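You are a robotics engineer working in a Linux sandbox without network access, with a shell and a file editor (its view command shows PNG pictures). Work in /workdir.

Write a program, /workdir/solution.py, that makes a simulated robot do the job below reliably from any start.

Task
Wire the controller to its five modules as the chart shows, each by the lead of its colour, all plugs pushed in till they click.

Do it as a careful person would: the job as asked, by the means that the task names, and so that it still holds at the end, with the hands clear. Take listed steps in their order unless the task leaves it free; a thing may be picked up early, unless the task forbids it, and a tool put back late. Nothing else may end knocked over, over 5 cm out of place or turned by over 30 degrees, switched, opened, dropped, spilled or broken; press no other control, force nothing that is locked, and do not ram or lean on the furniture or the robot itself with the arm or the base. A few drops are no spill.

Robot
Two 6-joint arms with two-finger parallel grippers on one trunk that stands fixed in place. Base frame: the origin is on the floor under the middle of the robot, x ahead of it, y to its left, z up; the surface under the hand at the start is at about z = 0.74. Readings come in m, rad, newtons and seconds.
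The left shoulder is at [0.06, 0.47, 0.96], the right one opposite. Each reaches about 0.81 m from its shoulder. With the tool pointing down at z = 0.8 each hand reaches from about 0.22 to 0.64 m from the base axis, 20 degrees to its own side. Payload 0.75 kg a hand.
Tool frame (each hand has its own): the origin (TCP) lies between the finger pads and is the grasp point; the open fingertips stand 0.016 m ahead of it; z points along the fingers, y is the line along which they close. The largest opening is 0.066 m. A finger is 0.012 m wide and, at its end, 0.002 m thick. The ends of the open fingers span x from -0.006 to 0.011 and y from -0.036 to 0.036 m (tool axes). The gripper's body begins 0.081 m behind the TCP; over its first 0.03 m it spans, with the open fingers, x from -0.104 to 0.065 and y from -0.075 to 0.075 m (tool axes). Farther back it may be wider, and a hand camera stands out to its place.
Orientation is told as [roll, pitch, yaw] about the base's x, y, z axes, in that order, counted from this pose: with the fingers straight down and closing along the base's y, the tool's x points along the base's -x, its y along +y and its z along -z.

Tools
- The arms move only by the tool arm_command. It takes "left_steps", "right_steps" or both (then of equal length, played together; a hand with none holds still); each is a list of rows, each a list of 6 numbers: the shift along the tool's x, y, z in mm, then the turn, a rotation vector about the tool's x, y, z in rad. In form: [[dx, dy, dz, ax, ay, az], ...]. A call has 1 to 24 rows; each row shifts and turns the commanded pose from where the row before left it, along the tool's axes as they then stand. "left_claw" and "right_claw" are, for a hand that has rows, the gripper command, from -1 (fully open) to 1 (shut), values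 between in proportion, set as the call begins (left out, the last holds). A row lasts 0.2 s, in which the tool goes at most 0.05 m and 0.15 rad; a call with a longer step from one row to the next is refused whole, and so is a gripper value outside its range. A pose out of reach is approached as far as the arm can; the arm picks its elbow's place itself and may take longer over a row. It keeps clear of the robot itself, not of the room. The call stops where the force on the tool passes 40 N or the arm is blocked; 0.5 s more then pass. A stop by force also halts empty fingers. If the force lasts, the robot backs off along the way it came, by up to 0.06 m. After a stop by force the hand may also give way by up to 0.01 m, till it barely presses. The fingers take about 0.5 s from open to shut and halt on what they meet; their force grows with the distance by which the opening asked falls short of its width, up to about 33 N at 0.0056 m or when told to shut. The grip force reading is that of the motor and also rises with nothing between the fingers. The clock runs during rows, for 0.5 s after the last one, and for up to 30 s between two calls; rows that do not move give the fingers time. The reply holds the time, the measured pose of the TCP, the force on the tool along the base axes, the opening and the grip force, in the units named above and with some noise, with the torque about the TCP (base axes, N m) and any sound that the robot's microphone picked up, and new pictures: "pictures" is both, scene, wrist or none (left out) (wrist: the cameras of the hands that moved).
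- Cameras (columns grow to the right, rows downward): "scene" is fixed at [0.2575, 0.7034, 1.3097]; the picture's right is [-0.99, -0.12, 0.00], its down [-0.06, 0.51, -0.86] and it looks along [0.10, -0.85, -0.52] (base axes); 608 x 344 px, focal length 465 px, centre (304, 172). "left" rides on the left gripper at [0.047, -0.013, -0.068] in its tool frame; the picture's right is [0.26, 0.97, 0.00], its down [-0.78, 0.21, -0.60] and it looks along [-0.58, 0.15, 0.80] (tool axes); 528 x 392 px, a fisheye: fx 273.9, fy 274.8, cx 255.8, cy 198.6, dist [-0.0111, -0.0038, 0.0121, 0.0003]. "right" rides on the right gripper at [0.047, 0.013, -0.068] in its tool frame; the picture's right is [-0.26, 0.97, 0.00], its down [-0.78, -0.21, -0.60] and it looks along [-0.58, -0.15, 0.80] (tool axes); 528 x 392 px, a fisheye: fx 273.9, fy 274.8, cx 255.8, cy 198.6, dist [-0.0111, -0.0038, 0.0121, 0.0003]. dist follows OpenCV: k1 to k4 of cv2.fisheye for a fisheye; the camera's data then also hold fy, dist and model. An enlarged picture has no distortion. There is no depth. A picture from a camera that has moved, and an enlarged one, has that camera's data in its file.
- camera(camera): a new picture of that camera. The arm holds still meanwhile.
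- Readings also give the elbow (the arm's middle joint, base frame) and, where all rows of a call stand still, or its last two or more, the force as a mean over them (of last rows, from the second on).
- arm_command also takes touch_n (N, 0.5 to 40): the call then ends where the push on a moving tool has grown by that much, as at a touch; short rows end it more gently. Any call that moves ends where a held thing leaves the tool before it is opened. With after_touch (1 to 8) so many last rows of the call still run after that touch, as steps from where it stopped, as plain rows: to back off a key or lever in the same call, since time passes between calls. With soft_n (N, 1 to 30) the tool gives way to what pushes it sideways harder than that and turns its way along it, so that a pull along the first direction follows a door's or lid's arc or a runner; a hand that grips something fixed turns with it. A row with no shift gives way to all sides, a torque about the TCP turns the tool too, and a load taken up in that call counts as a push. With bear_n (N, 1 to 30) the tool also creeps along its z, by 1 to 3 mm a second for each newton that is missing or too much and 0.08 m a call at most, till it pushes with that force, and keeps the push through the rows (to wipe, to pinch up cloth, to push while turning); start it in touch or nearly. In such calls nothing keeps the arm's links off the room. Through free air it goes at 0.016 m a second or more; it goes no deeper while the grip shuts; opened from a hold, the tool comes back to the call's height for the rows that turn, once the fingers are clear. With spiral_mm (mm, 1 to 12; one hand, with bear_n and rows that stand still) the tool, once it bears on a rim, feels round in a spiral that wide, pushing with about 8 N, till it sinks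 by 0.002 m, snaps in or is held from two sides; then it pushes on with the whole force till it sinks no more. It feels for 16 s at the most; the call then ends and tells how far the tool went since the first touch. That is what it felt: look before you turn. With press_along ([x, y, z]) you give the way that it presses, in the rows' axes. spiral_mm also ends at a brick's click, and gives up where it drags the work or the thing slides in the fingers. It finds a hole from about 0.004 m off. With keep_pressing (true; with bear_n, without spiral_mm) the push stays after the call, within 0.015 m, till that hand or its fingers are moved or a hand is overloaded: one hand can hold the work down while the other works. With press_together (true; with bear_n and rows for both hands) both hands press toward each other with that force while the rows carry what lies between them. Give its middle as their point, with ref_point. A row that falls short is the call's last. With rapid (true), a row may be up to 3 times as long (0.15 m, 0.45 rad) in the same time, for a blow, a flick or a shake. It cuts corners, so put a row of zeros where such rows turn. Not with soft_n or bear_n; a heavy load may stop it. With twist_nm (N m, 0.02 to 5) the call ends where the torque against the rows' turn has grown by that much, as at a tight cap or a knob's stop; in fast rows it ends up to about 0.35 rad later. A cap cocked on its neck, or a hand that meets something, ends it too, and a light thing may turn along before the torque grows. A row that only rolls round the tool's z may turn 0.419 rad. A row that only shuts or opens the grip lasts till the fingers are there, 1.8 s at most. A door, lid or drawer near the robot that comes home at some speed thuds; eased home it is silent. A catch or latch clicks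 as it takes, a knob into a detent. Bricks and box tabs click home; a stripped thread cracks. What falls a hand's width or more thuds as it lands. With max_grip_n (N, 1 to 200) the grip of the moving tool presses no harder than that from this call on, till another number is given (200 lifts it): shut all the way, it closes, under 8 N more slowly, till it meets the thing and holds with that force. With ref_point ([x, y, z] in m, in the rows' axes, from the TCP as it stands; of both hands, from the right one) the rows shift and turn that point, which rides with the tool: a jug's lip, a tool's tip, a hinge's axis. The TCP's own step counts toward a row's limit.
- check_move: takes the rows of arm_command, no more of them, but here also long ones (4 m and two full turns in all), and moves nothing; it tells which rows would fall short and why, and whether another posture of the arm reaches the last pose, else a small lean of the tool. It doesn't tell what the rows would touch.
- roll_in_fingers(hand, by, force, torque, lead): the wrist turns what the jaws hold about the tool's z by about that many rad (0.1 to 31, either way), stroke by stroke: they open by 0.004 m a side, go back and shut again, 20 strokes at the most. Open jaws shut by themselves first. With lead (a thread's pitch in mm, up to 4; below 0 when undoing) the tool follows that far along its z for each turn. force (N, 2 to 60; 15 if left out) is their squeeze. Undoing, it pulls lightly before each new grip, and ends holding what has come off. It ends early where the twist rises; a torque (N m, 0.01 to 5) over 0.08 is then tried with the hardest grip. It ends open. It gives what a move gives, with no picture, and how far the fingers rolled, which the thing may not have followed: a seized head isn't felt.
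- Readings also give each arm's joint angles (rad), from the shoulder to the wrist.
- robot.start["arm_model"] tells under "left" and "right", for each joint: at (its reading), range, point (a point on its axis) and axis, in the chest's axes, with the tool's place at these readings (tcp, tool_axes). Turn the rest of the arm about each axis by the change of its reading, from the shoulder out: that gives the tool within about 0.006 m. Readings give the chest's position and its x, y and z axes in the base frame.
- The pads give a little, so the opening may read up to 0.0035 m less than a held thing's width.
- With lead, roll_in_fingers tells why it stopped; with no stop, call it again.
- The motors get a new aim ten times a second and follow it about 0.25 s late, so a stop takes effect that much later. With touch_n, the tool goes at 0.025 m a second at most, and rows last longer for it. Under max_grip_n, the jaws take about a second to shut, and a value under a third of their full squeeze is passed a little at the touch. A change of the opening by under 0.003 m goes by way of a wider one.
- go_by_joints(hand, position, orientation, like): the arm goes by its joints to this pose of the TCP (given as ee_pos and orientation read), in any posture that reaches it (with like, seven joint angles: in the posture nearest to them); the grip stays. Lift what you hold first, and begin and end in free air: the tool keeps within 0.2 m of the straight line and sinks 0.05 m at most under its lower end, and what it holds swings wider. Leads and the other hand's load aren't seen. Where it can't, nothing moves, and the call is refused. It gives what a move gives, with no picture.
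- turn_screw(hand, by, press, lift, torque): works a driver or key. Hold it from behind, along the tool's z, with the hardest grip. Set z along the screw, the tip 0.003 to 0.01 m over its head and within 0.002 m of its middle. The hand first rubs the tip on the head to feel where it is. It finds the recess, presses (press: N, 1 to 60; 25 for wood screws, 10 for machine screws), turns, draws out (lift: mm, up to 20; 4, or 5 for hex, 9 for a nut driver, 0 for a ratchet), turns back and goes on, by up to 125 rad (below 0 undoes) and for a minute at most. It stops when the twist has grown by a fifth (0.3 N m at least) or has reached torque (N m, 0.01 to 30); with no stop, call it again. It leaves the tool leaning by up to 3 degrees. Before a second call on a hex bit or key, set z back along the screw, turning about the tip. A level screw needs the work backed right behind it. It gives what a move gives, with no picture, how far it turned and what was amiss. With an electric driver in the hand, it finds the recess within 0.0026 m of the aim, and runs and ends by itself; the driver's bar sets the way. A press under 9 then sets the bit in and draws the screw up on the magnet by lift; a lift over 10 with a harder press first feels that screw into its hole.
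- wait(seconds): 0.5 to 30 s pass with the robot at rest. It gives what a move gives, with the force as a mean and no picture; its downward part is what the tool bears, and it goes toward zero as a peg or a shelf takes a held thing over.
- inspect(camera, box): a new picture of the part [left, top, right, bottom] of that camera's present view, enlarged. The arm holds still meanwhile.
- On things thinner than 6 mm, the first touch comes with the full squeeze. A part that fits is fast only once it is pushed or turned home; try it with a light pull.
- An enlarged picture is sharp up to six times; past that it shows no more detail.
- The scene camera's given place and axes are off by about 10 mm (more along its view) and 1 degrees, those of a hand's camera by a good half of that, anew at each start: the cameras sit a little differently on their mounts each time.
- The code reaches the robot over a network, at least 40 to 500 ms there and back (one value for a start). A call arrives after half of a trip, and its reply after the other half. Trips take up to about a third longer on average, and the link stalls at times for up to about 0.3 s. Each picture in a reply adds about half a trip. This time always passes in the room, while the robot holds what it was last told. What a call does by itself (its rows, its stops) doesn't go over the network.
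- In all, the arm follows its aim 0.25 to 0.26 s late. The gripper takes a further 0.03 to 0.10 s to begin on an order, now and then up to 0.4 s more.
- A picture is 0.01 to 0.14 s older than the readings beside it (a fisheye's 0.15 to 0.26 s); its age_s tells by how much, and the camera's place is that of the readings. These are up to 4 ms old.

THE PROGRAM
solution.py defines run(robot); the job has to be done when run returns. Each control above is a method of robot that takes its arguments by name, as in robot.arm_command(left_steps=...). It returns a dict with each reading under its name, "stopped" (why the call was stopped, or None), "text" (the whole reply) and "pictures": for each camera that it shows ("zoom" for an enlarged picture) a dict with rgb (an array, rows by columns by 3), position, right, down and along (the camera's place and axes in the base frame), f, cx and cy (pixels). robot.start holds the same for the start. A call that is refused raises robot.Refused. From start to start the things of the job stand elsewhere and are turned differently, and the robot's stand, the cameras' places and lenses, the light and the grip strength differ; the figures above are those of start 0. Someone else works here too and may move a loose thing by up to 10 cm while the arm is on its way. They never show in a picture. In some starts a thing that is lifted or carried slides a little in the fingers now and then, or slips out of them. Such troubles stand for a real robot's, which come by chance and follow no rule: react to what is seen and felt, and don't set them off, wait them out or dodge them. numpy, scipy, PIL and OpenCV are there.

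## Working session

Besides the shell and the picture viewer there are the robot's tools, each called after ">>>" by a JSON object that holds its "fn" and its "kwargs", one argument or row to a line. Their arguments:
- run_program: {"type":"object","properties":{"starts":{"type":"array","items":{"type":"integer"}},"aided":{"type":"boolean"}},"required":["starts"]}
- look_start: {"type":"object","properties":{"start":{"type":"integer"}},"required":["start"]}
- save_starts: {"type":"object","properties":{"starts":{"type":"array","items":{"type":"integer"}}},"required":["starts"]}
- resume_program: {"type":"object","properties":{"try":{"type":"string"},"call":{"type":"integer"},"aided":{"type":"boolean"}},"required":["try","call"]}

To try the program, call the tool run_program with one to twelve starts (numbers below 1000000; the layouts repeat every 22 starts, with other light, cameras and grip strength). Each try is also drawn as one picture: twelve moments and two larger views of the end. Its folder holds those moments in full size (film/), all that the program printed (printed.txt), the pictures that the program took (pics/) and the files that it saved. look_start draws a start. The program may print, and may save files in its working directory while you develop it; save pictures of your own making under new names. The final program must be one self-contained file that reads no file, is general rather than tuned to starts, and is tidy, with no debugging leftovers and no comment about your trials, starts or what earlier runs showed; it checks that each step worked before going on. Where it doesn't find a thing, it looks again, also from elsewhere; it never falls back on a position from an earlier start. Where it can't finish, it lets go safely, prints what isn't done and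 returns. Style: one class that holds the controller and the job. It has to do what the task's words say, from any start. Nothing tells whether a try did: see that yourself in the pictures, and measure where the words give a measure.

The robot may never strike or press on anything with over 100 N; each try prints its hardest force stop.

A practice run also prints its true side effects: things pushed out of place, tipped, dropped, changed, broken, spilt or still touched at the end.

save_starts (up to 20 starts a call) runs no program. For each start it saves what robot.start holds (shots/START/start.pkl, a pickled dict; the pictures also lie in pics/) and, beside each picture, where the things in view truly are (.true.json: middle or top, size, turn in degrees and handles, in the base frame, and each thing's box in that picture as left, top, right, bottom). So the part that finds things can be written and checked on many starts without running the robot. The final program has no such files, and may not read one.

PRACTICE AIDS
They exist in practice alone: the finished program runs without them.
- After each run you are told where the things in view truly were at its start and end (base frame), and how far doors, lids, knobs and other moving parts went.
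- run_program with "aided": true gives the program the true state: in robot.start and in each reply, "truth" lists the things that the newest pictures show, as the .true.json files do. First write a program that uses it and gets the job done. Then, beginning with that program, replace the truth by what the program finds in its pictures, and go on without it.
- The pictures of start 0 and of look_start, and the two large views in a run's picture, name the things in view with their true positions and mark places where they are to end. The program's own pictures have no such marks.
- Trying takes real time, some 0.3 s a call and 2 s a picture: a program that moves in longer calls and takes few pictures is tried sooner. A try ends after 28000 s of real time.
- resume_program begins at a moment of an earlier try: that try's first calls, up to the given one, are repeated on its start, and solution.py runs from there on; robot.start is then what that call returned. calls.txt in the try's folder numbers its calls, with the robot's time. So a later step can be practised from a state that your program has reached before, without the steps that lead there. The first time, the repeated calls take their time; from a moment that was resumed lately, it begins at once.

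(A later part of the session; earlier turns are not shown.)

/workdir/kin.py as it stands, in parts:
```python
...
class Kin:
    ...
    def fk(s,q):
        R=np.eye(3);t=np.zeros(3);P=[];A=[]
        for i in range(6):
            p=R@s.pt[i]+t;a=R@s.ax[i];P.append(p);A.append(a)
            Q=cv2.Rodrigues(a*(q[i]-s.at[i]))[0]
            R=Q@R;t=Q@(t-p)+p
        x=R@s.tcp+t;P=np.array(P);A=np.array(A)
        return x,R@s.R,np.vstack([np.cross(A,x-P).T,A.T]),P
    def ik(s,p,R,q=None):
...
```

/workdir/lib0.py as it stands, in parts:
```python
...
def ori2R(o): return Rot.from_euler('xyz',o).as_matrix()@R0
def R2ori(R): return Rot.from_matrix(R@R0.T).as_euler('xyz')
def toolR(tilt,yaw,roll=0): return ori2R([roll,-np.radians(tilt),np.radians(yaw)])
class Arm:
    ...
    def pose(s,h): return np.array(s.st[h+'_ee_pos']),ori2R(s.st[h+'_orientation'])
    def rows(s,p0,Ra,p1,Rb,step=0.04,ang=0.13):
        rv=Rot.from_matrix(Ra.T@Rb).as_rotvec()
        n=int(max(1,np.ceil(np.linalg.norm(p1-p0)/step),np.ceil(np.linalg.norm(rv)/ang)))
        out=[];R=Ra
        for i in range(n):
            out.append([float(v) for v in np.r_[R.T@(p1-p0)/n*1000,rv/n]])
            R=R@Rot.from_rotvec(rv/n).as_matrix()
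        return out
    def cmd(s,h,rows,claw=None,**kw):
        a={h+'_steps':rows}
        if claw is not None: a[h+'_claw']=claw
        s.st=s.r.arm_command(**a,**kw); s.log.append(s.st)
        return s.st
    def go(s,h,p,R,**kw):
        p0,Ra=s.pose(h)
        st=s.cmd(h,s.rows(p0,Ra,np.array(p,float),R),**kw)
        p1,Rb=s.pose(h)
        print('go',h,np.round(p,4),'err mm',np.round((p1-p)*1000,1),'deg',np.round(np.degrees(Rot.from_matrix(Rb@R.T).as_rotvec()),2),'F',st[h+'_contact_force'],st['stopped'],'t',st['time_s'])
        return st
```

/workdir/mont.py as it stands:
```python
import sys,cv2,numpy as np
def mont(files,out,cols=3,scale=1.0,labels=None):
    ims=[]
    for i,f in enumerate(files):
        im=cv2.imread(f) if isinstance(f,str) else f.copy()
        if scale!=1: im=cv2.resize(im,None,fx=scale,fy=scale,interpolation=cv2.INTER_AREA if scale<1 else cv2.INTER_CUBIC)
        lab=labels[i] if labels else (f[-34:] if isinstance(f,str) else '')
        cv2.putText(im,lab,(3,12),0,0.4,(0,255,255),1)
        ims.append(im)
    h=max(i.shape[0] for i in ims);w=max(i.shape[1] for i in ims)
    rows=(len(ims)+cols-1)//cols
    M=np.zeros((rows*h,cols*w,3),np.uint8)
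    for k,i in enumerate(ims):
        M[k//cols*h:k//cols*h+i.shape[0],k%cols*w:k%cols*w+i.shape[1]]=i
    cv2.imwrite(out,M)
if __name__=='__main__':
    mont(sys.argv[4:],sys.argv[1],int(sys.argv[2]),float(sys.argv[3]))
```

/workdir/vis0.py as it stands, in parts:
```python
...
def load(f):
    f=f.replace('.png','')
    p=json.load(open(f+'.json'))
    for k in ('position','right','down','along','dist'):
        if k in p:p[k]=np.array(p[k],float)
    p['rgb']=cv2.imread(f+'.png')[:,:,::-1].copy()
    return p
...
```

View /workdir/tmp/m.png

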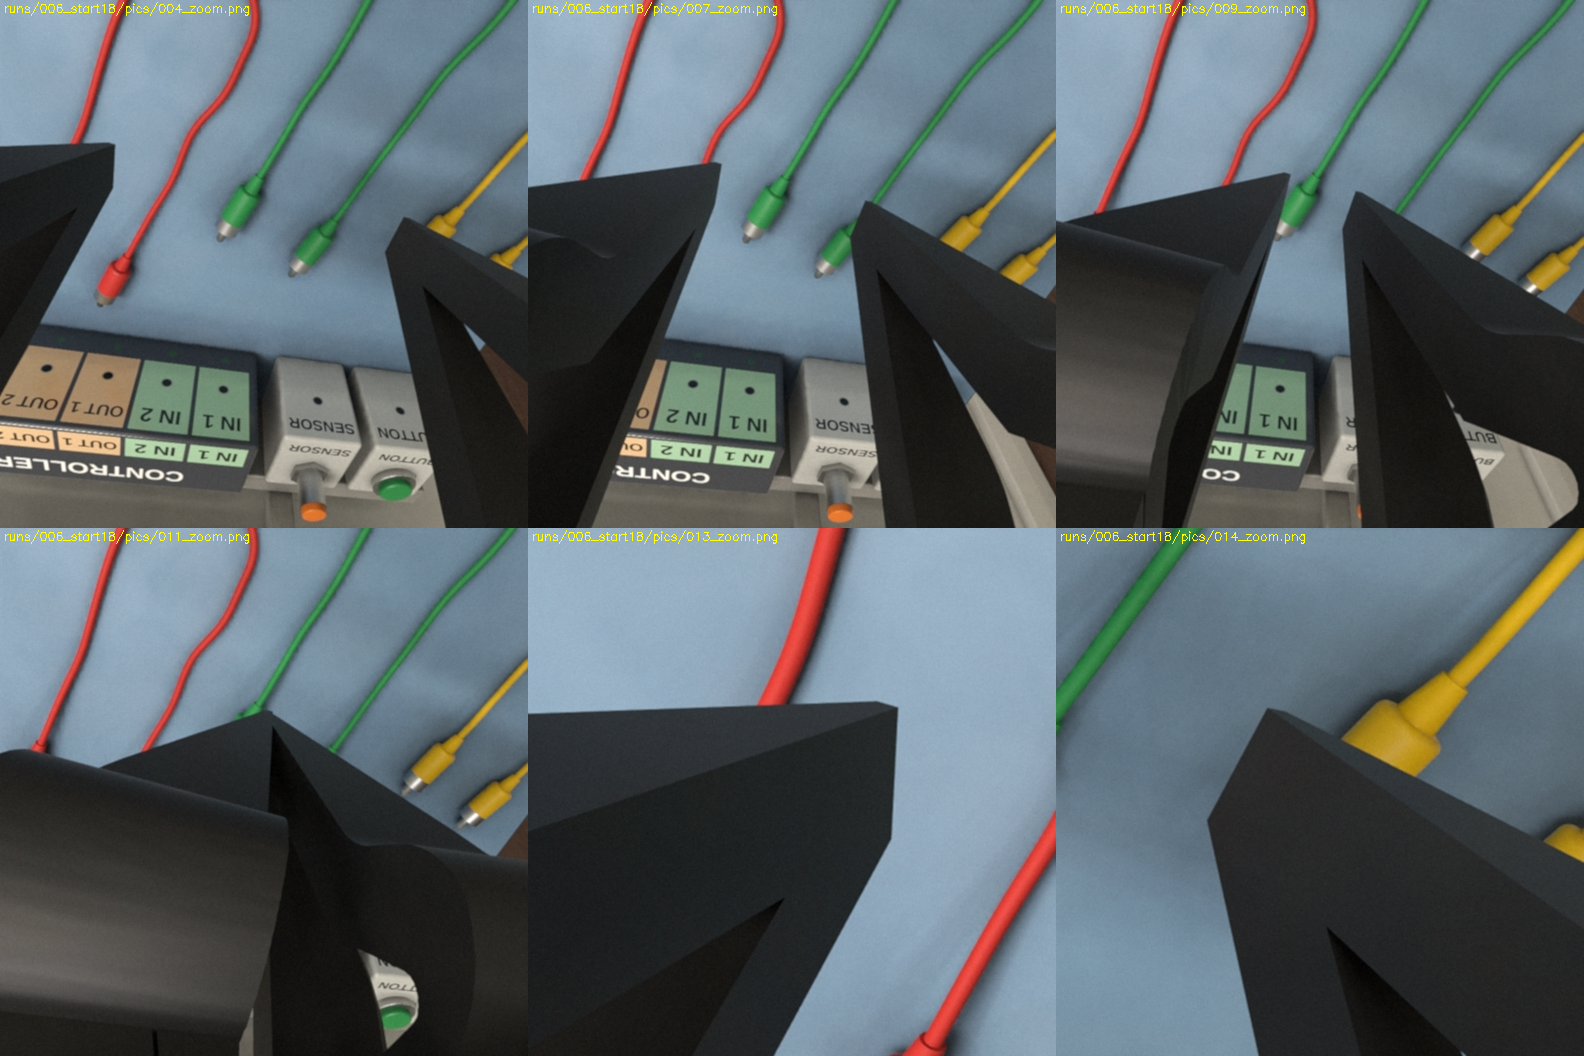

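```bash
cd /workdir; cat lib0.py > solution.py; sed -n '3,/^if __name__/p' kin.py | head -n -1 >> solution.py; cat >> solution.py <<'E'
def run(robot):
    a=Arm(robot);rng=np.random.default_rng(0);data=[]
    for h,sg in (('left',1),('right',-1)):
        k=Kin(robot.start['arm_model'][h])
        if h=='left': a.go('right',[0.30,-0.40,1.05],toolR(0,0))
        for p in ([0.40,0.25*sg,0.88],[0.45,0.04*sg,0.85]):
            R=toolR(20,0);p=np.array(p)
            a.st=robot.go_by_joints(hand=h,position=list(p),orientation=list(R2ori(R)))
            print(a.st['text'] if h=='left' else '',a.pose(h)[0]-p)
            q0=k.ik(p,R)[0];qc=q0.copy()
            for i in range(24):
                qn=q0+rng.uniform(-1,1,6)*0.04 if i%2==0 else qc+rng.uniform(-1,1,6)*0.015
                p0,Ra,_,_=k.fk(qc);p1,Rb,_,_=k.fk(qn)
                a.cmd(h,a.rows(p0,Ra,p1,Rb)+[[0]*6]*2);qc=qn
                q=k.ik(*a.pose(h),qc)[0]
                J=k.fk(q)[2]
                data.append((h,qc,q,np.delete(a.st[h+'_joint angles'],2),J.T@np.r_[a.st[h+'_mean force'],a.st[h+'_torque']]))
        a.go(h,[0.30,0.40*sg,1.05],toolR(0,0))
    pickle.dump(data,open('id.pkl','wb'))
E
```

```text
(no output)
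```

>>> {"fn": "run_program", "kwargs": {
  "starts": [18,3]
}}

```text
start 18: the program ran to its end; ended at 134 s after 103 calls; force stops 0; side effects: none; picture: runs/007_start18/film.png
truly, at the start (base frame, m): green lead middle [0.303, 0.22, 0.743]; green plug middle [0.418, 0.209, 0.747], turned -109.0 degrees; green plug middle [0.4, 0.157, 0.747], turned -109.0 degrees; white lead middle [0.353, -0.033, 0.743]; white plug middle [0.467, -0.022, 0.747], turned -98.0 degrees; white plug middle [0.46, -0.075, 0.747], turned -98.0 degrees; black lead middle [0.282, -0.177, 0.743]; black plug middle [0.38, -0.118, 0.747], turned -72.0 degrees; black plug middle [0.397, -0.169, 0.747], turned -72.0 degrees; yellow lead middle [0.3, 0.345, 0.743]; yellow plug middle [0.414, 0.331, 0.747], turned -110.0 degrees; yellow plug middle [0.396, 0.28, 0.747], turned -110.0 degrees; red lead middle [0.355, 0.101, 0.743]; red plug middle [0.469, 0.085, 0.747], turned -112.0 degrees; red plug middle [0.449, 0.034, 0.747], turned -112.0 degrees; top cover middle [0.433, -0.305, 0.747], turned -90.0 degrees
truly, at the end (base frame, m): green lead middle [0.303, 0.22, 0.743]; green plug middle [0.418, 0.209, 0.747], turned -109.0 degrees; green plug middle [0.4, 0.157, 0.747], turned -109.0 degrees; white lead middle [0.353, -0.033, 0.743]; white plug middle [0.467, -0.022, 0.747], turned -98.0 degrees; white plug middle [0.46, -0.075, 0.747], turned -98.0 degrees; black lead middle [0.282, -0.177, 0.743]; black plug middle [0.38, -0.118, 0.747], turned -72.0 degrees; black plug middle [0.397, -0.169, 0.747], turned -72.0 degrees; yellow lead middle [0.3, 0.345, 0.743]; yellow plug middle [0.414, 0.331, 0.747], turned -110.0 degrees; yellow plug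 middle [0.396, 0.28, 0.747], turned -110.0 degrees; red lead middle [0.355, 0.101, 0.743]; red plug middle [0.469, 0.085, 0.747], turned -112.0 degrees; red plug middle [0.449, 0.034, 0.747], turned -112.0 degrees; lamp core middle [0.343, -0.405, 0.752], turned -90.0 degrees
go right [ 0.3  -0.4   1.05] err mm [0.9 1.7 0.2] deg [0.69 0.12 0.11] F [3.8, 0.9, 1.1] None t 2.3
time_s: 4.1
left_ee_pos: [0.3974, 0.2489, 0.8772]
left_orientation: [0.011, -0.34, -0.009]
left_contact_force: [0.2, -0.5, 2.8]
left_torque: [0.05, 0.1, -0.03]
left_opening: 0.066
left_gripper_force: 0.0
left_joint angles: [0.688, 0.173, 0.0, 2.04, -0.347, 0.696, 0.923]
left_elbow: [0.1451, 0.3998, 1.2449]
right_ee_pos: [0.3, -0.3981, 1.0501]
right_orientation: [0.014, 0.002, 0.001]
right_contact_force: [3.3, 2.2, 2.5]
right_torque: [-0.05, 0.06, -0.04]
right_opening: 0.066
right_gripper_force: 0.1
right_joint angles: [0.279, -0.358, 0.0, 1.97, 0.014, 1.529, 0.278]
right_elbow: [0.0118, -0.4841, 1.2619]
chest position: [-0.0, -0.0, 0.9601]
chest axes: [[1.0, 0.0, 0.0], [0.0, 1.0, 0.0], [0.0, 0.0, 1.0]] [-0.0026 -0.0011 -0.0028]
time_s: 35.2
left_ee_pos: [0.447, 0.0459, 0.839]
left_orientation: [0.024, -0.333, -0.017]
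left_contact_force: [-4.5, 6.8, -0.4]
left_torque: [0.01, -0.06, -0.08]
left_opening: 0.066
left_gripper_force: 0.1
left_joint angles: [0.927, 0.782, 0.0, 1.14, -0.319, 1.052, 1.047]
left_elbow: [0.2118, 0.2668, 1.131]
right_ee_pos: [0.299, -0.3993, 1.0493]
right_orientation: [0.014, 0.002, -0.001]
right_contact_force: [0.8, 1.1, 0.0]
right_torque: [-0.01, 0.01, -0.04]
right_opening: 0.066
right_gripper_force: 0.0
right_joint angles: [0.276, -0.363, 0.0, 1.976, 0.014, 1.527, 0.276]
right_elbow: [0.0111, -0.4838, 1.2621]
chest position: [-0.0, -0.0, 0.9601]
chest axes: [[1.0, 0.0, 0.0], [0.0, 1.0, 0.0], [0.0, 0.0, 1.0]] [-0.003   0.0059 -0.011 ]
go left [0.3  0.4  1.05] err mm [-3.4  1.7 -5.3] deg [-1.83 -0.29  0.11] F [0.0, -0.8, -0.6] None t 68.0
 [-0.0009 -0.0021 -0.0023]
 [-0.0027 -0.0065 -0.0115]
go right [ 0.3  -0.4   1.05] err mm [-0.4 -2.5  0.9] deg [ 2.18 -1.38 -0.09] F [2.6, 2.4, 1.9] None t 133.6

start 3: the program ran to its end; ended at 142 s after 103 calls; force stops 0; side effects: none; picture: runs/007_start3/film.png
truly, at the start (base frame, m): green lead middle [0.334, 0.046, 0.743]; green plug middle [0.44, 0.09, 0.747], turned -81.0 degrees; green plug middle [0.448, 0.036, 0.747], turned -81.0 degrees; white lead middle [0.325, -0.121, 0.744]; white plug middle [0.441, -0.104, 0.747], turned -95.0 degrees; white plug middle [0.431, -0.155, 0.747], turned -97.0 degrees; black lead middle [0.327, -0.196, 0.746]; black plug middle [0.435, -0.235, 0.747], turned -124.0 degrees; black plug middle [0.406, -0.279, 0.747], turned -125.0 degrees; yellow lead middle [0.275, 0.164, 0.743]; yellow plug middle [0.387, 0.189, 0.747], turned -91.0 degrees; yellow plug middle [0.386, 0.135, 0.747], turned -91.0 degrees; red lead middle [0.276, -0.042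, 0.743]; red plug middle [0.383, -0.001, 0.747], turned -83.0 degrees; red plug middle [0.39, -0.055, 0.747], turned -83.0 degrees; divider disc middle [0.348, -0.43, 0.747], turned -90.0 degrees
truly, at the end (base frame, m): green lead middle [0.334, 0.046, 0.743]; green plug middle [0.44, 0.09, 0.747], turned -81.0 degrees; green plug middle [0.448, 0.036, 0.747], turned -81.0 degrees; white lead middle [0.325, -0.121, 0.744]; white plug middle [0.441, -0.104, 0.747], turned -95.0 degrees; white plug middle [0.431, -0.155, 0.747], turned -97.0 degrees; black lead middle [0.327, -0.196, 0.746]; black plug middle [0.435, -0.235, 0.747], turned -124.0 degrees; black plug middle [0.406, -0.279, 0.747], turned -125.0 degrees; yellow lead middle [0.275, 0.164, 0.743]; yellow plug middle [0.387, 0.189, 0.747], turned -91.0 degrees; yellow plug middle [0.386, 0.135, 0.747], turned -91.0 degrees; red lead middle [0.276, -0.042, 0.743]; red plug middle [0.383, -0.001, 0.747], turned -83.0 degrees; red plug middle [0.39, -0.055, 0.747], turned -83.0 degrees; divider disc middle [0.348, -0.43, 0.747], turned -90.0 degrees
go right [ 0.3  -0.4   1.05] err mm [ 0.6  1.5 -1.4] deg [ 0.17  0.17 -0.  ] F [3.4, 1.6, 1.7] None t 1.8
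time_s: 3.7
left_ee_pos: [0.3962, 0.2492, 0.8701]
left_orientation: [0.02, -0.323, -0.003]
left_contact_force: [3.9, -2.6, -2.0]
left_torque: [0.0, 0.04, 0.06]
left_opening: 0.066
left_gripper_force: 0.0
left_joint angles: [0.688, 0.194, 0.0, 2.037, -0.339, 0.7, 0.923]
left_elbow: [0.1499, 0.396, 1.2428]
right_ee_pos: [0.3003, -0.3989, 1.0483]
right_orientation: [0.003, 0.005, 0.002]
right_contact_force: [3.3, 2.1, 0.1]
right_torque: [-0.04, 0.01, -0.07]
right_opening: 0.066
right_gripper_force: 0.0
right_joint angles: [0.284, -0.353, 0.0, 1.972, 0.005, 1.529, 0.281]
right_elbow: [0.0139, -0.4832, 1.2621]
chest position: [0.0002, -0.0, 0.9601]
chest axes: [[1.0, 0.0, 0.0], [0.0, 1.0, 0.0], [0.0, 0.0, 1.0]] [-0.0038 -0.0008 -0.0099]
time_s: 36.9
left_ee_pos: [0.4476, 0.0467, 0.8389]
left_orientation: [0.028, -0.332, -0.011]
left_contact_force: [-3.7, 6.5, 0.4]
left_torque: [0.0, -0.06, -0.07]
left_opening: 0.066
left_gripper_force: 0.2
left_joint angles: [0.925, 0.785, 0.0, 1.134, -0.319, 1.061, 1.052]
left_elbow: [0.2131, 0.267, 1.1298]
right_ee_pos: [0.2997, -0.4, 1.0477]
right_orientation: [0.007, 0.005, 0.0]
right_contact_force: [0.4, 1.5, -0.5]
right_torque: [-0.03, 0.04, -0.03]
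right_opening: 0.066
right_gripper_force: 0.1
right_joint angles: [0.279, -0.358, 0.0, 1.976, 0.009, 1.527, 0.278]
right_elbow: [0.0129, -0.484, 1.262]
chest position: [0.0002, -0.0, 0.9601]
chest axes: [[1.0, 0.0, 0.0], [0.0, 1.0, 0.0], [0.0, 0.0, 1.0]] [-0.0024  0.0067 -0.0111]
go left [0.3  0.4  1.05] err mm [-4.6  1.2 -3.9] deg [-1.2   0.12 -0.17] F [0.5, 0.0, -1.4] None t 71.7
 [-0.0015 -0.0029 -0.0029]
 [-0.0023 -0.0059 -0.0106]
go right [ 0.3  -0.4   1.05] err mm [ 2.  -2.4  2.2] deg [ 1.32 -1.09 -0.04] F [2.0, 1.3, 0.9] None t 141.4
```

```bash
cd /workdir; ls runs/007_start18; python3 -c "import matplotlib" ; cat > plot.py <<'E'
import cv2,numpy as np
def scat(series,w=400,h=300,title='',xr=None,yr=None,line=False):
    im=np.full((h,w,3),255,np.uint8)
    X=np.concatenate([s[0] for s in series]);Y=np.concatenate([s[1] for s in series])
    xr=xr or (X.min(),X.max());yr=yr or (Y.min(),Y.max())
    f=lambda x,y:(int(20+(x-xr[0])/(xr[1]-xr[0]+1e-12)*(w-40)),int(h-20-(y-yr[0])/(yr[1]-yr[0]+1e-12)*(h-40)))
    cv2.line(im,f(xr[0],0),f(xr[1],0),(200,200,200));cv2.line(im,f(0,yr[0]),f(0,yr[1]),(200,200,200))
    cols=[(255,0,0),(0,0,255),(0,150,0),(0,0,0),(200,0,200),(0,170,220),(200,200,0),(120,120,120)]
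    for i,s in enumerate(series):
        P=[f(x,y) for x,y in zip(*s)]
        for p in P:cv2.circle(im,p,2,cols[i%8],-1)
        if line: cv2.polylines(im,[np.array(P)],False,cols[i%8])
    cv2.putText(im,f'{title} x[{xr[0]:.3g},{xr[1]:.3g}] y[{yr[0]:.3g},{yr[1]:.3g}]',(5,h-5),0,0.4,(0,0,0))
    return im
E
python3 - <<'E'
import pickle,numpy as np,mont
from plot import *
np.set_printoptions(precision=4,suppress=True,linewidth=150)
D=[pickle.load(open(f'runs/007_start{s}/id.pkl','rb')) for s in (18,3)]
ims=[];ims2=[]
for j in range(6):
    S=[];S2=[]
    for d in D:
        for b in range(4):
            x=d[b*24:b*24+24]
            qc=np.array([a[1] for a in x]);q=np.array([a[2] for a in x]);t=np.array([a[4] for a in x])
            S.append((np.diff(q[:,j]),(qc-q)[1:,j]));S2.append(((qc-q)[:,j],t[:,j]))
    ims.append(scat(S,600,330,f'j{j} lag vs dq'));ims2.append(scat(S2,600,330,f'j{j} tau vs lag'))
    print(j,np.array([np.polyfit(*s,1) for s in S2]).T)
mont.mont(ims+ims2,'tmp/m.png',3)
print([np.mean([a[2]-a[3] for a in d[b*24:b*24+24]],0) for d in D for b in range(4)])
E
```

```text
calls.txt
film
film.png
id.pkl
pics
printed.txt
solution.py
0 [[-32.5276  -9.007  -39.2028 -33.532  -28.9188 -14.6555 -34.7166 -25.8504]
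 [ -0.0225   0.0739  -0.0066   0.1028  -0.005    0.0046   0.0145   0.1337]]
1 [[-54.165  -17.9661 -73.4248 -42.0434 -61.1106 -24.0072 -69.4049 -44.352 ]
 [ -0.5157  -0.0418  -0.7725  -0.7514  -0.7581  -0.0324  -0.7911  -0.83  ]]
2 [[-119.4094 -109.2795  -97.0577  -79.8714 -120.4953 -176.6617 -129.7241 -119.55  ]
 [  -0.9561   -1.1432   -0.5117   -0.9849   -0.883    -2.2293   -1.0016   -1.5647]]
3 [[-12.6382  -9.3767  -9.6852 -15.5464  -3.286   -9.659  -10.3527 -20.5272]
 [  0.0192   0.0251  -0.0036   0.0207   0.0017   0.0412   0.0024  -0.0426]]
4 [[ -1.3022  17.5562 -11.0096 -44.421  -16.0468  67.3021  -9.3233 -12.2409]
 [ -0.0238  -0.1509   0.0348  -0.3104  -0.067    0.0003  -0.0136  -0.4121]]
5 [[ -6.7222 -11.6249   0.0513  -5.3709  -5.946   -8.3834  -7.1443  -6.456 ]
 [ -0.0129  -0.0122   0.0165   0.0082   0.0019   0.0005   0.0155   0.0115]]
[array([ 0.0001,  0.    ,  0.0001, -0.0006, -0.0001,  0.0009]), array([ 0.0002,  0.0002, -0.0003, -0.0005, -0.0001,  0.0003]), array([-0.0001,  0.0001, -0.0002,  0.0004, -0.0001, -0.0006]), array([ 0.0002,  0.0001, -0.0007,  0.0001,  0.0007, -0.0001]), array([-0.0002, -0.0001,  0.0002,  0.0002, -0.0001, -0.0003]), array([-0.0001, -0.0003,  0.0004, -0.0002,  0.0001,  0.0002]), array([ 0.0002, -0.0002,  0.0002,  0.0002,  0.0002,  0.0002]), array([-0.0004, -0.0002,  0.0002,  0.    , -0.0002,  0.0003])]Traceback (most recent call last):
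  File "<string>", line 1, in <module>
    import matplotlib
ModuleNotFoundError: No module named 'matplotlib'
```

View /workdir/tmp/m.png

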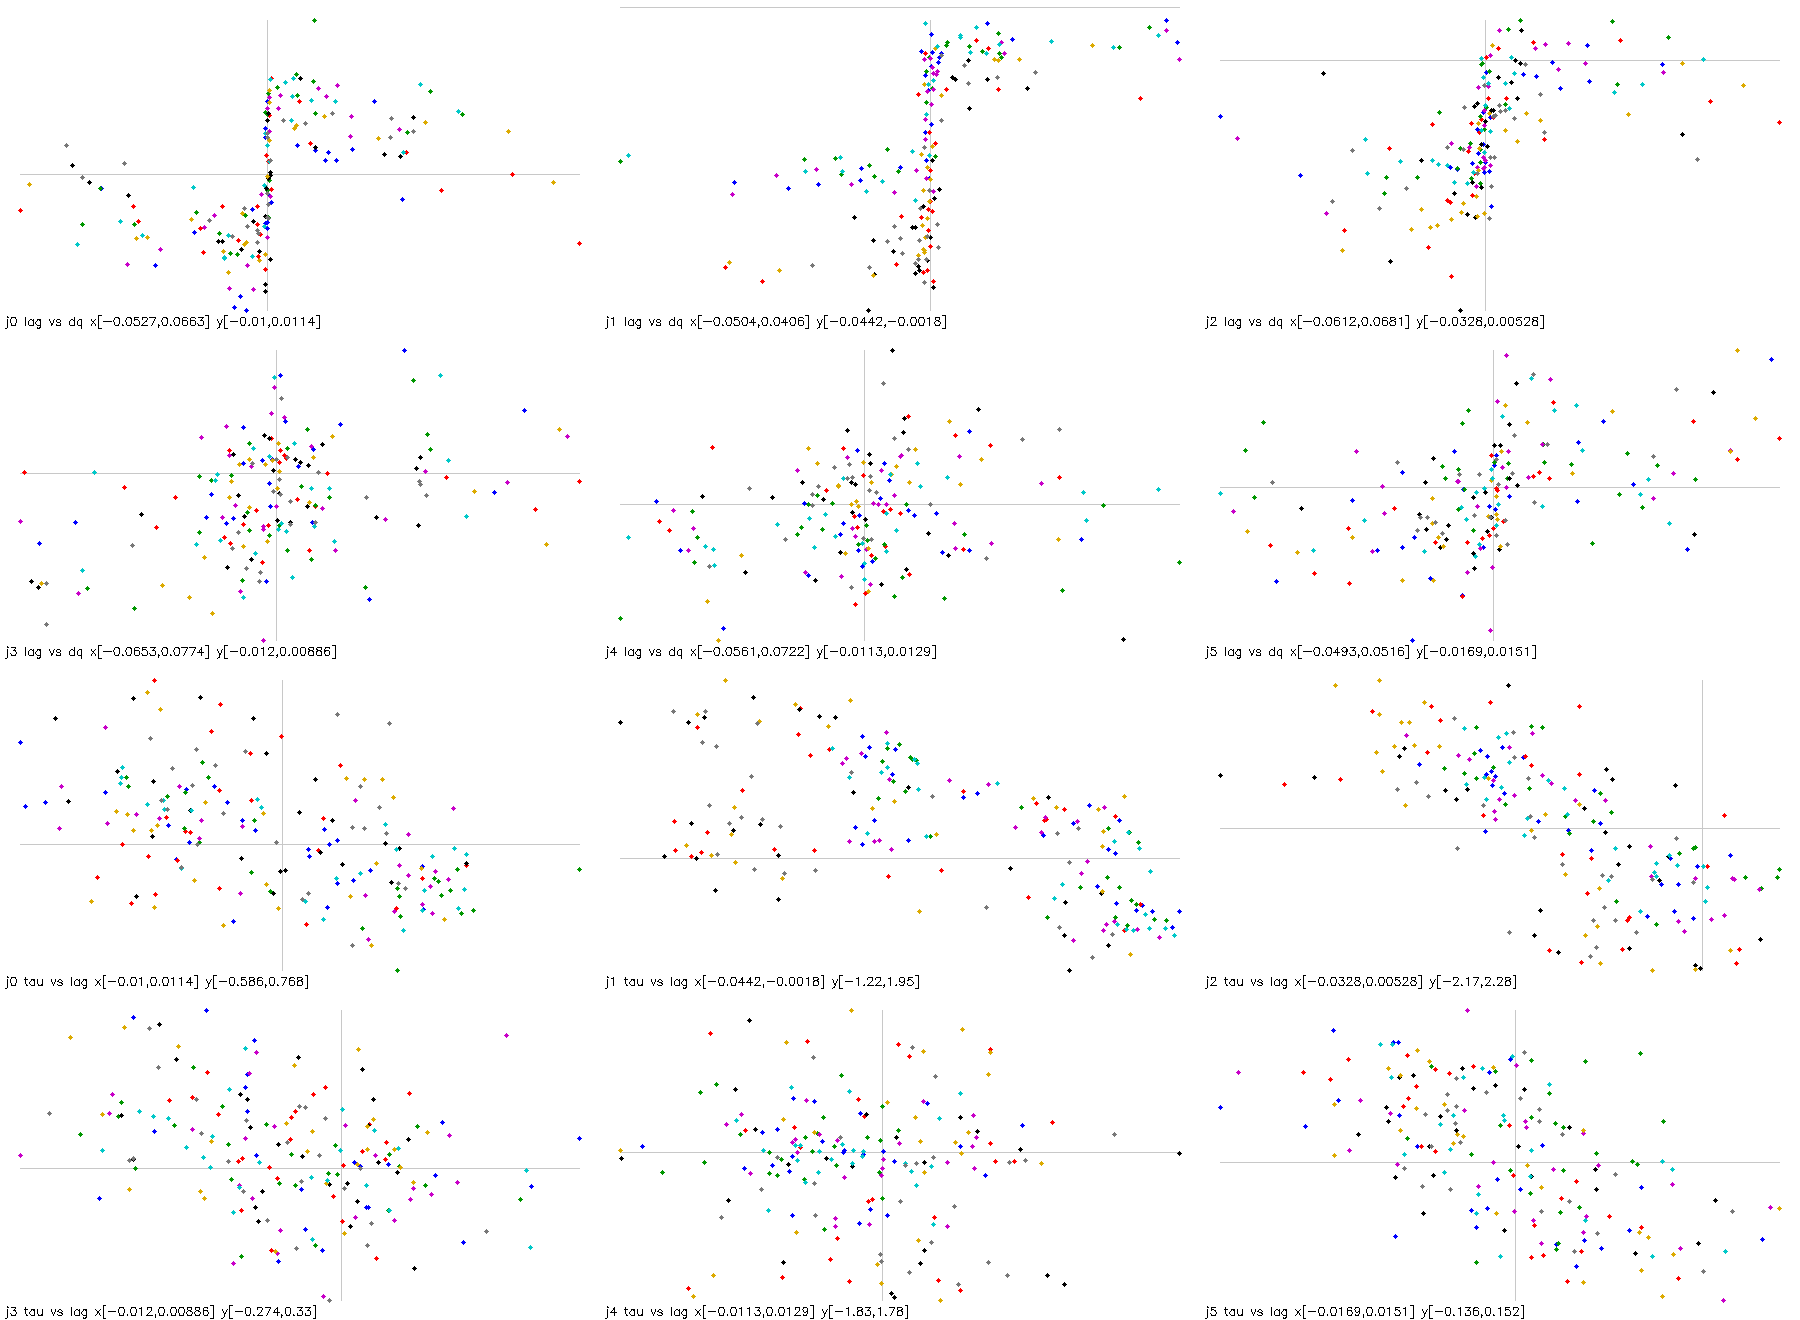

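```bash
cd /workdir; python3 - <<'E'
from vis0 import *
from lib0 import *
import pickle
np.set_printoptions(precision=4,suppress=True,linewidth=150)
# fingertip corners from zooms of start 18 (left)
P='runs/006_start18/pics/'
st=pickle.load(open('shots/18/start.pkl','rb'))
for s in (0,1,2,3,18,19):
  st=pickle.load(open(f'shots/{s}/start.pkl','rb'))
  for h in ('left','right'):
    p=st['pictures'][h];R=ori2R(st[h+'_orientation']);t=np.array(st[h+'_ee_pos'])
    print(s,h,R.T@(p['position']-t),R.T@p['along'],R.T@p['right'],p['f'],p['fy'],p['cx'],p['cy'],p['dist'])
import mont
ims=[]
for s in range(12):
  for h in ('left','right'):
    ims.append(cv2.imread(f'shots/{s}/pics/000_{h}.png')[60:260,110:430])
mont.mont(ims,'tmp/m.png',6)
E
```

```text
0 left [ 0.048  -0.0118 -0.0674] [-0.5771  0.1523  0.8023] [0.2554 0.9669 0.0003] 273.9 274.8 255.8 198.6 [-0.0111 -0.0038  0.0121  0.0003]
0 right [ 0.0483  0.0122 -0.0683] [-0.5763 -0.1529  0.8027] [-0.257   0.9665 -0.0004] 273.9 274.8 255.8 198.6 [-0.0111 -0.0038  0.0121  0.0003]
1 left [ 0.048  -0.0131 -0.0674] [-0.5754  0.1541  0.8031] [ 0.2566  0.9666 -0.0016] 273.9 274.8 255.8 198.6 [-0.0111 -0.0038  0.0121  0.0003]
1 right [ 0.0469  0.0124 -0.068 ] [-0.5771 -0.1522  0.8024] [-0.2554  0.9668 -0.0003] 273.9 274.8 255.8 198.6 [-0.0111 -0.0038  0.0121  0.0003]
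2 left [ 0.0481 -0.0117 -0.0672] [-0.578   0.1525  0.8017] [0.2553 0.9669 0.0002] 273.9 274.8 255.8 198.6 [-0.0111 -0.0038  0.0121  0.0003]
2 right [ 0.0483  0.012  -0.0682] [-0.5771 -0.1524  0.8024] [-0.257   0.9664 -0.0012] 273.9 274.8 255.8 198.6 [-0.0111 -0.0038  0.0121  0.0003]
3 left [ 0.0477 -0.0121 -0.0675] [-0.5752  0.1547  0.8033] [ 0.258   0.9661 -0.0014] 273.9 274.8 255.8 198.6 [-0.0111 -0.0038  0.0121  0.0003]
3 right [ 0.0481  0.0122 -0.068 ] [-0.5762 -0.1526  0.8029] [-0.2559  0.9667 -0.    ] 273.9 274.8 255.8 198.6 [-0.0111 -0.0038  0.0121  0.0003]
18 left [ 0.0467 -0.0128 -0.0671] [-0.5768  0.1539  0.8023] [ 0.2555  0.9668 -0.0018] 273.9 274.8 255.8 198.6 [-0.0111 -0.0038  0.0121  0.0003]
18 right [ 0.0476  0.0136 -0.0683] [-0.5771 -0.1517  0.8025] [-0.2553  0.9669 -0.0009] 273.9 274.8 255.8 198.6 [-0.0111 -0.0038  0.0121  0.0003]
19 left [ 0.0471 -0.0129 -0.0677] [-0.5782  0.1521  0.8016] [0.2548 0.9669 0.0004] 273.9 274.8 255.8 198.6 [-0.0111 -0.0038  0.0121  0.0003]
19 right [ 0.0473  0.0132 -0.068 ] [-0.5778 -0.1539  0.8016] [-0.2578  0.9662 -0.0003] 273.9 274.8 255.8 198.6 [-0.0111 -0.0038  0.0121  0.0003]
```

View /workdir/tmp/m.png

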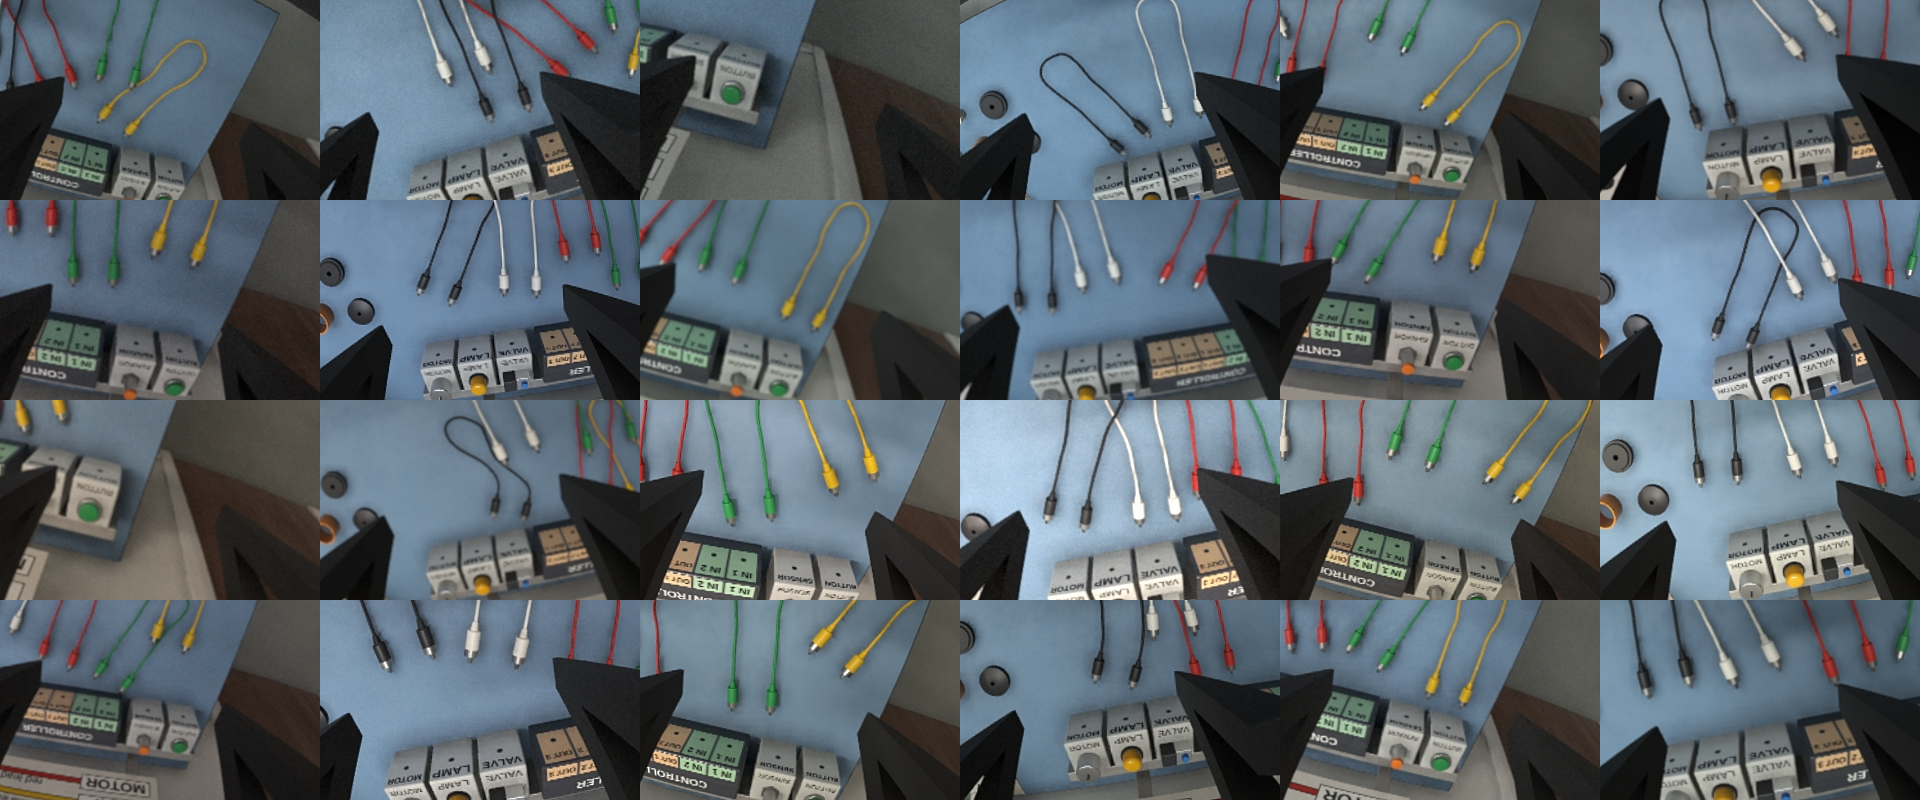

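```bash
cd /workdir; cat > lib1.py <<'E'
import numpy as np, cv2, pickle, time
from types import SimpleNamespace as NS
from scipy.spatial.transform import Rotation as Rot
np.set_printoptions(precision=4,suppress=True,linewidth=170)
DOWN=np.diag([-1.,1.,-1.])
def turn(v): return cv2.Rodrigues(np.asarray(v,float))[0]
def turn_of(R): return Rot.from_matrix(R).as_rotvec()
def ori2R(o): return Rot.from_euler('xyz',o).as_matrix()@DOWN
def toolR(tilt,yaw,roll=0): return turn([0,0,np.radians(yaw)])@turn([np.radians(roll),0,0])@turn([0,-np.radians(tilt),0])@DOWN
JOINTS=[0,1,3,4,5,6]
SAG=np.array([0,-0.019,-0.010,0,0,0])
BAND=np.array([0.0045,0.014,0.009,0.002,0.001,0.004])
def make_arm(m,chest):
    ax=np.array(m['axis'])[JOINTS]
    return NS(at=np.array(m['at'])[JOINTS],limits=np.array(m['range'])[JOINTS],point=np.array(m['point'])[JOINTS]+chest,
      axis=ax/np.linalg.norm(ax,axis=1)[:,None],tcp=np.array(m['tcp'])+chest,axes=Rot.from_matrix(np.array(m['tool_axes']).T).as_matrix(),slack=np.zeros(6))
def forward(s,q):
    R=np.eye(3);t=np.zeros(3);P=[];A=[]
    for i in range(6):
        p=R@s.point[i]+t;a=R@s.axis[i];P.append(p);A.append(a)
        Q=turn(a*(q[i]-s.at[i]))
        R=Q@R;t=Q@(t-p)+p
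    x=R@s.tcp+t;P=np.array(P);A=np.array(A)
    return x,R@s.axes,np.vstack([np.cross(A,x-P).T,A.T])
def inverse(s,p,R,q):
    for i in range(60):
        x,Q,J=forward(s,q)
        e=np.r_[p-x,turn_of(R@Q.T)]
        if np.linalg.norm(e)<1e-5:break
        d=J.T@np.linalg.solve(J@J.T+1e-4*np.eye(6),e)
        q=np.clip(q+d*min(1,0.3/np.abs(d).max()),s.limits[:,0],s.limits[:,1])
    return q,np.linalg.norm(e)
def rows(p0,Ra,p1,Rb,step=0.04,ang=0.13):
    rv=turn_of(Ra.T@Rb)
    n=int(max(1,np.ceil(np.linalg.norm(p1-p0)/step),np.ceil(np.linalg.norm(rv)/ang)))
    return [np.r_[(Ra@turn(rv*i/n)).T@(p1-p0)/n*1000,rv/n].tolist() for i in range(n)]
class Ctl:
    def __init__(s,robot):
        s.robot=robot;s.arms={h:make_arm(robot.start['arm_model'][h],np.array([0,0,0.96])) for h in ('left','right')}
        s.shots=[];s.read(robot.start)
    def read(s,r):
        s.last=r
        for h,a in s.arms.items():
            if h+'_ee_pos' in r:
                a.pos=np.array(r[h+'_ee_pos']);a.rot=ori2R(r[h+'_orientation'])
                a.q=inverse(a,a.pos,a.rot,np.array(r[h+'_joint angles'])[JOINTS])[0]
                a.opening=r[h+'_opening'];a.force=np.array(r.get(h+'_mean force',r[h+'_contact_force']))
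        return r
    def shift(s,h,dq,claw=None,step=0.04,rest=0,**kw):
        a=s.arms[h];q=a.q;aim=q+SAG+a.slack
        R=rows(*forward(a,aim)[:2],*forward(a,aim+dq)[:2],step)+[[0]*6]*rest
        if claw is not None: kw[h+'_claw']=claw
        r=s.read(s.robot.arm_command(**{h+'_steps':R},**kw))
        moved=a.q-q
        a.slack=np.where(np.abs(moved)>0.004,BAND*np.sign(moved),np.clip(a.slack+dq-moved,-BAND,BAND))
        return r
    def move(s,h,p,R,tol=0.004,tries=6,claw=None,log=False,**kw):
        a=s.arms[h];p=np.array(p,float)
        goal,miss=inverse(a,p,R,a.q)
        for i in range(tries):
            err=goal-a.q
            lever=np.linalg.norm(forward(a,a.q)[2][:3],axis=0)+0.03
            need=np.abs(err)*lever>tol*0.3
            s.shift(h,np.where(need,err*(1 if i==0 else 0.8)+BAND*np.sign(err)-a.slack,0),claw=claw if i==0 else None,**kw)
            e=a.pos-p
            if log: print('   ',i,np.round(e*1000,1),np.round((a.q-goal)*1000,1),np.round(np.linalg.norm(e)*1000,1))
            if np.linalg.norm(e)<tol and np.linalg.norm(turn_of(a.rot@R.T))<0.02: break
        return i+1
    def shot(s,h,box=None,tag=''):
        r=s.robot.inspect(camera=h,box=box) if box else s.robot.camera(camera=h)
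        p=dict(r['pictures']['zoom' if box else h]);a=s.arms[h]
        p.update(hand=h,tag=tag,pos=a.pos,rot=a.rot,q=a.q,opening=a.opening,slack=a.slack)
        s.shots.append(p);return p
E
cat lib1.py > solution.py; cat >> solution.py <<'E'
def run(robot):
    c=Ctl(robot);rng=np.random.default_rng(1)
    plugs=[t for t in robot.start['truth'] if 'plug' in t['name']]
    c.move('right',[0.30,-0.40,1.05],toolR(0,0))
    for h,sg in (('left',1),('right',-1)):
        c.move(h,[0.30,0.12*sg,0.92],toolR(0,0))
        c.shot(h,[110,10,430,330],'finger')
        c.shift(h,np.zeros(6),claw=0.0,rest=2)
        c.shot(h,[150,50,390,290],'finger')
        c.shift(h,np.zeros(6),claw=-1,rest=2)
        c.move(h,[0.36,0.08*sg,0.90],toolR(20,0)); c.shot(h,None,'survey')
        for y in ((0.28,0.16,0.04) if sg>0 else (-0.2,-0.1,0.0)):
            c.move(h,[0.44,y,0.81],toolR(20,0)); c.shot(h,None,'rail'); c.shot(h,[130,60,390,320],'rail')
            p=c.arms[h].pos
            for k in range(2):
                print(h,y,c.move(h,p+rng.uniform(-4,4,3)*0.001,toolR(20,0),tol=0.0007,tries=8,log=True))
        mine=[t for t in plugs if t['centre'][1]*sg>0.02]
        for t in mine[::2][:3]:
            yaw=t['yaw']+90
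            c.move(h,np.array(t['centre'])+[0,0,0.045],toolR(20,yaw)); c.shot(h,None,t); c.shot(h,[170,10,350,190],t)
        c.move(h,[0.40,c.arms[h].pos[1],0.9],toolR(0,0),tries=1)
        c.move(h,[0.30,0.40*sg,1.05],toolR(0,0),tries=1)
    pickle.dump((c.shots,plugs,robot.start['arm_model']),open('shots.pkl','wb'))
E
```

```text
(no output)
```

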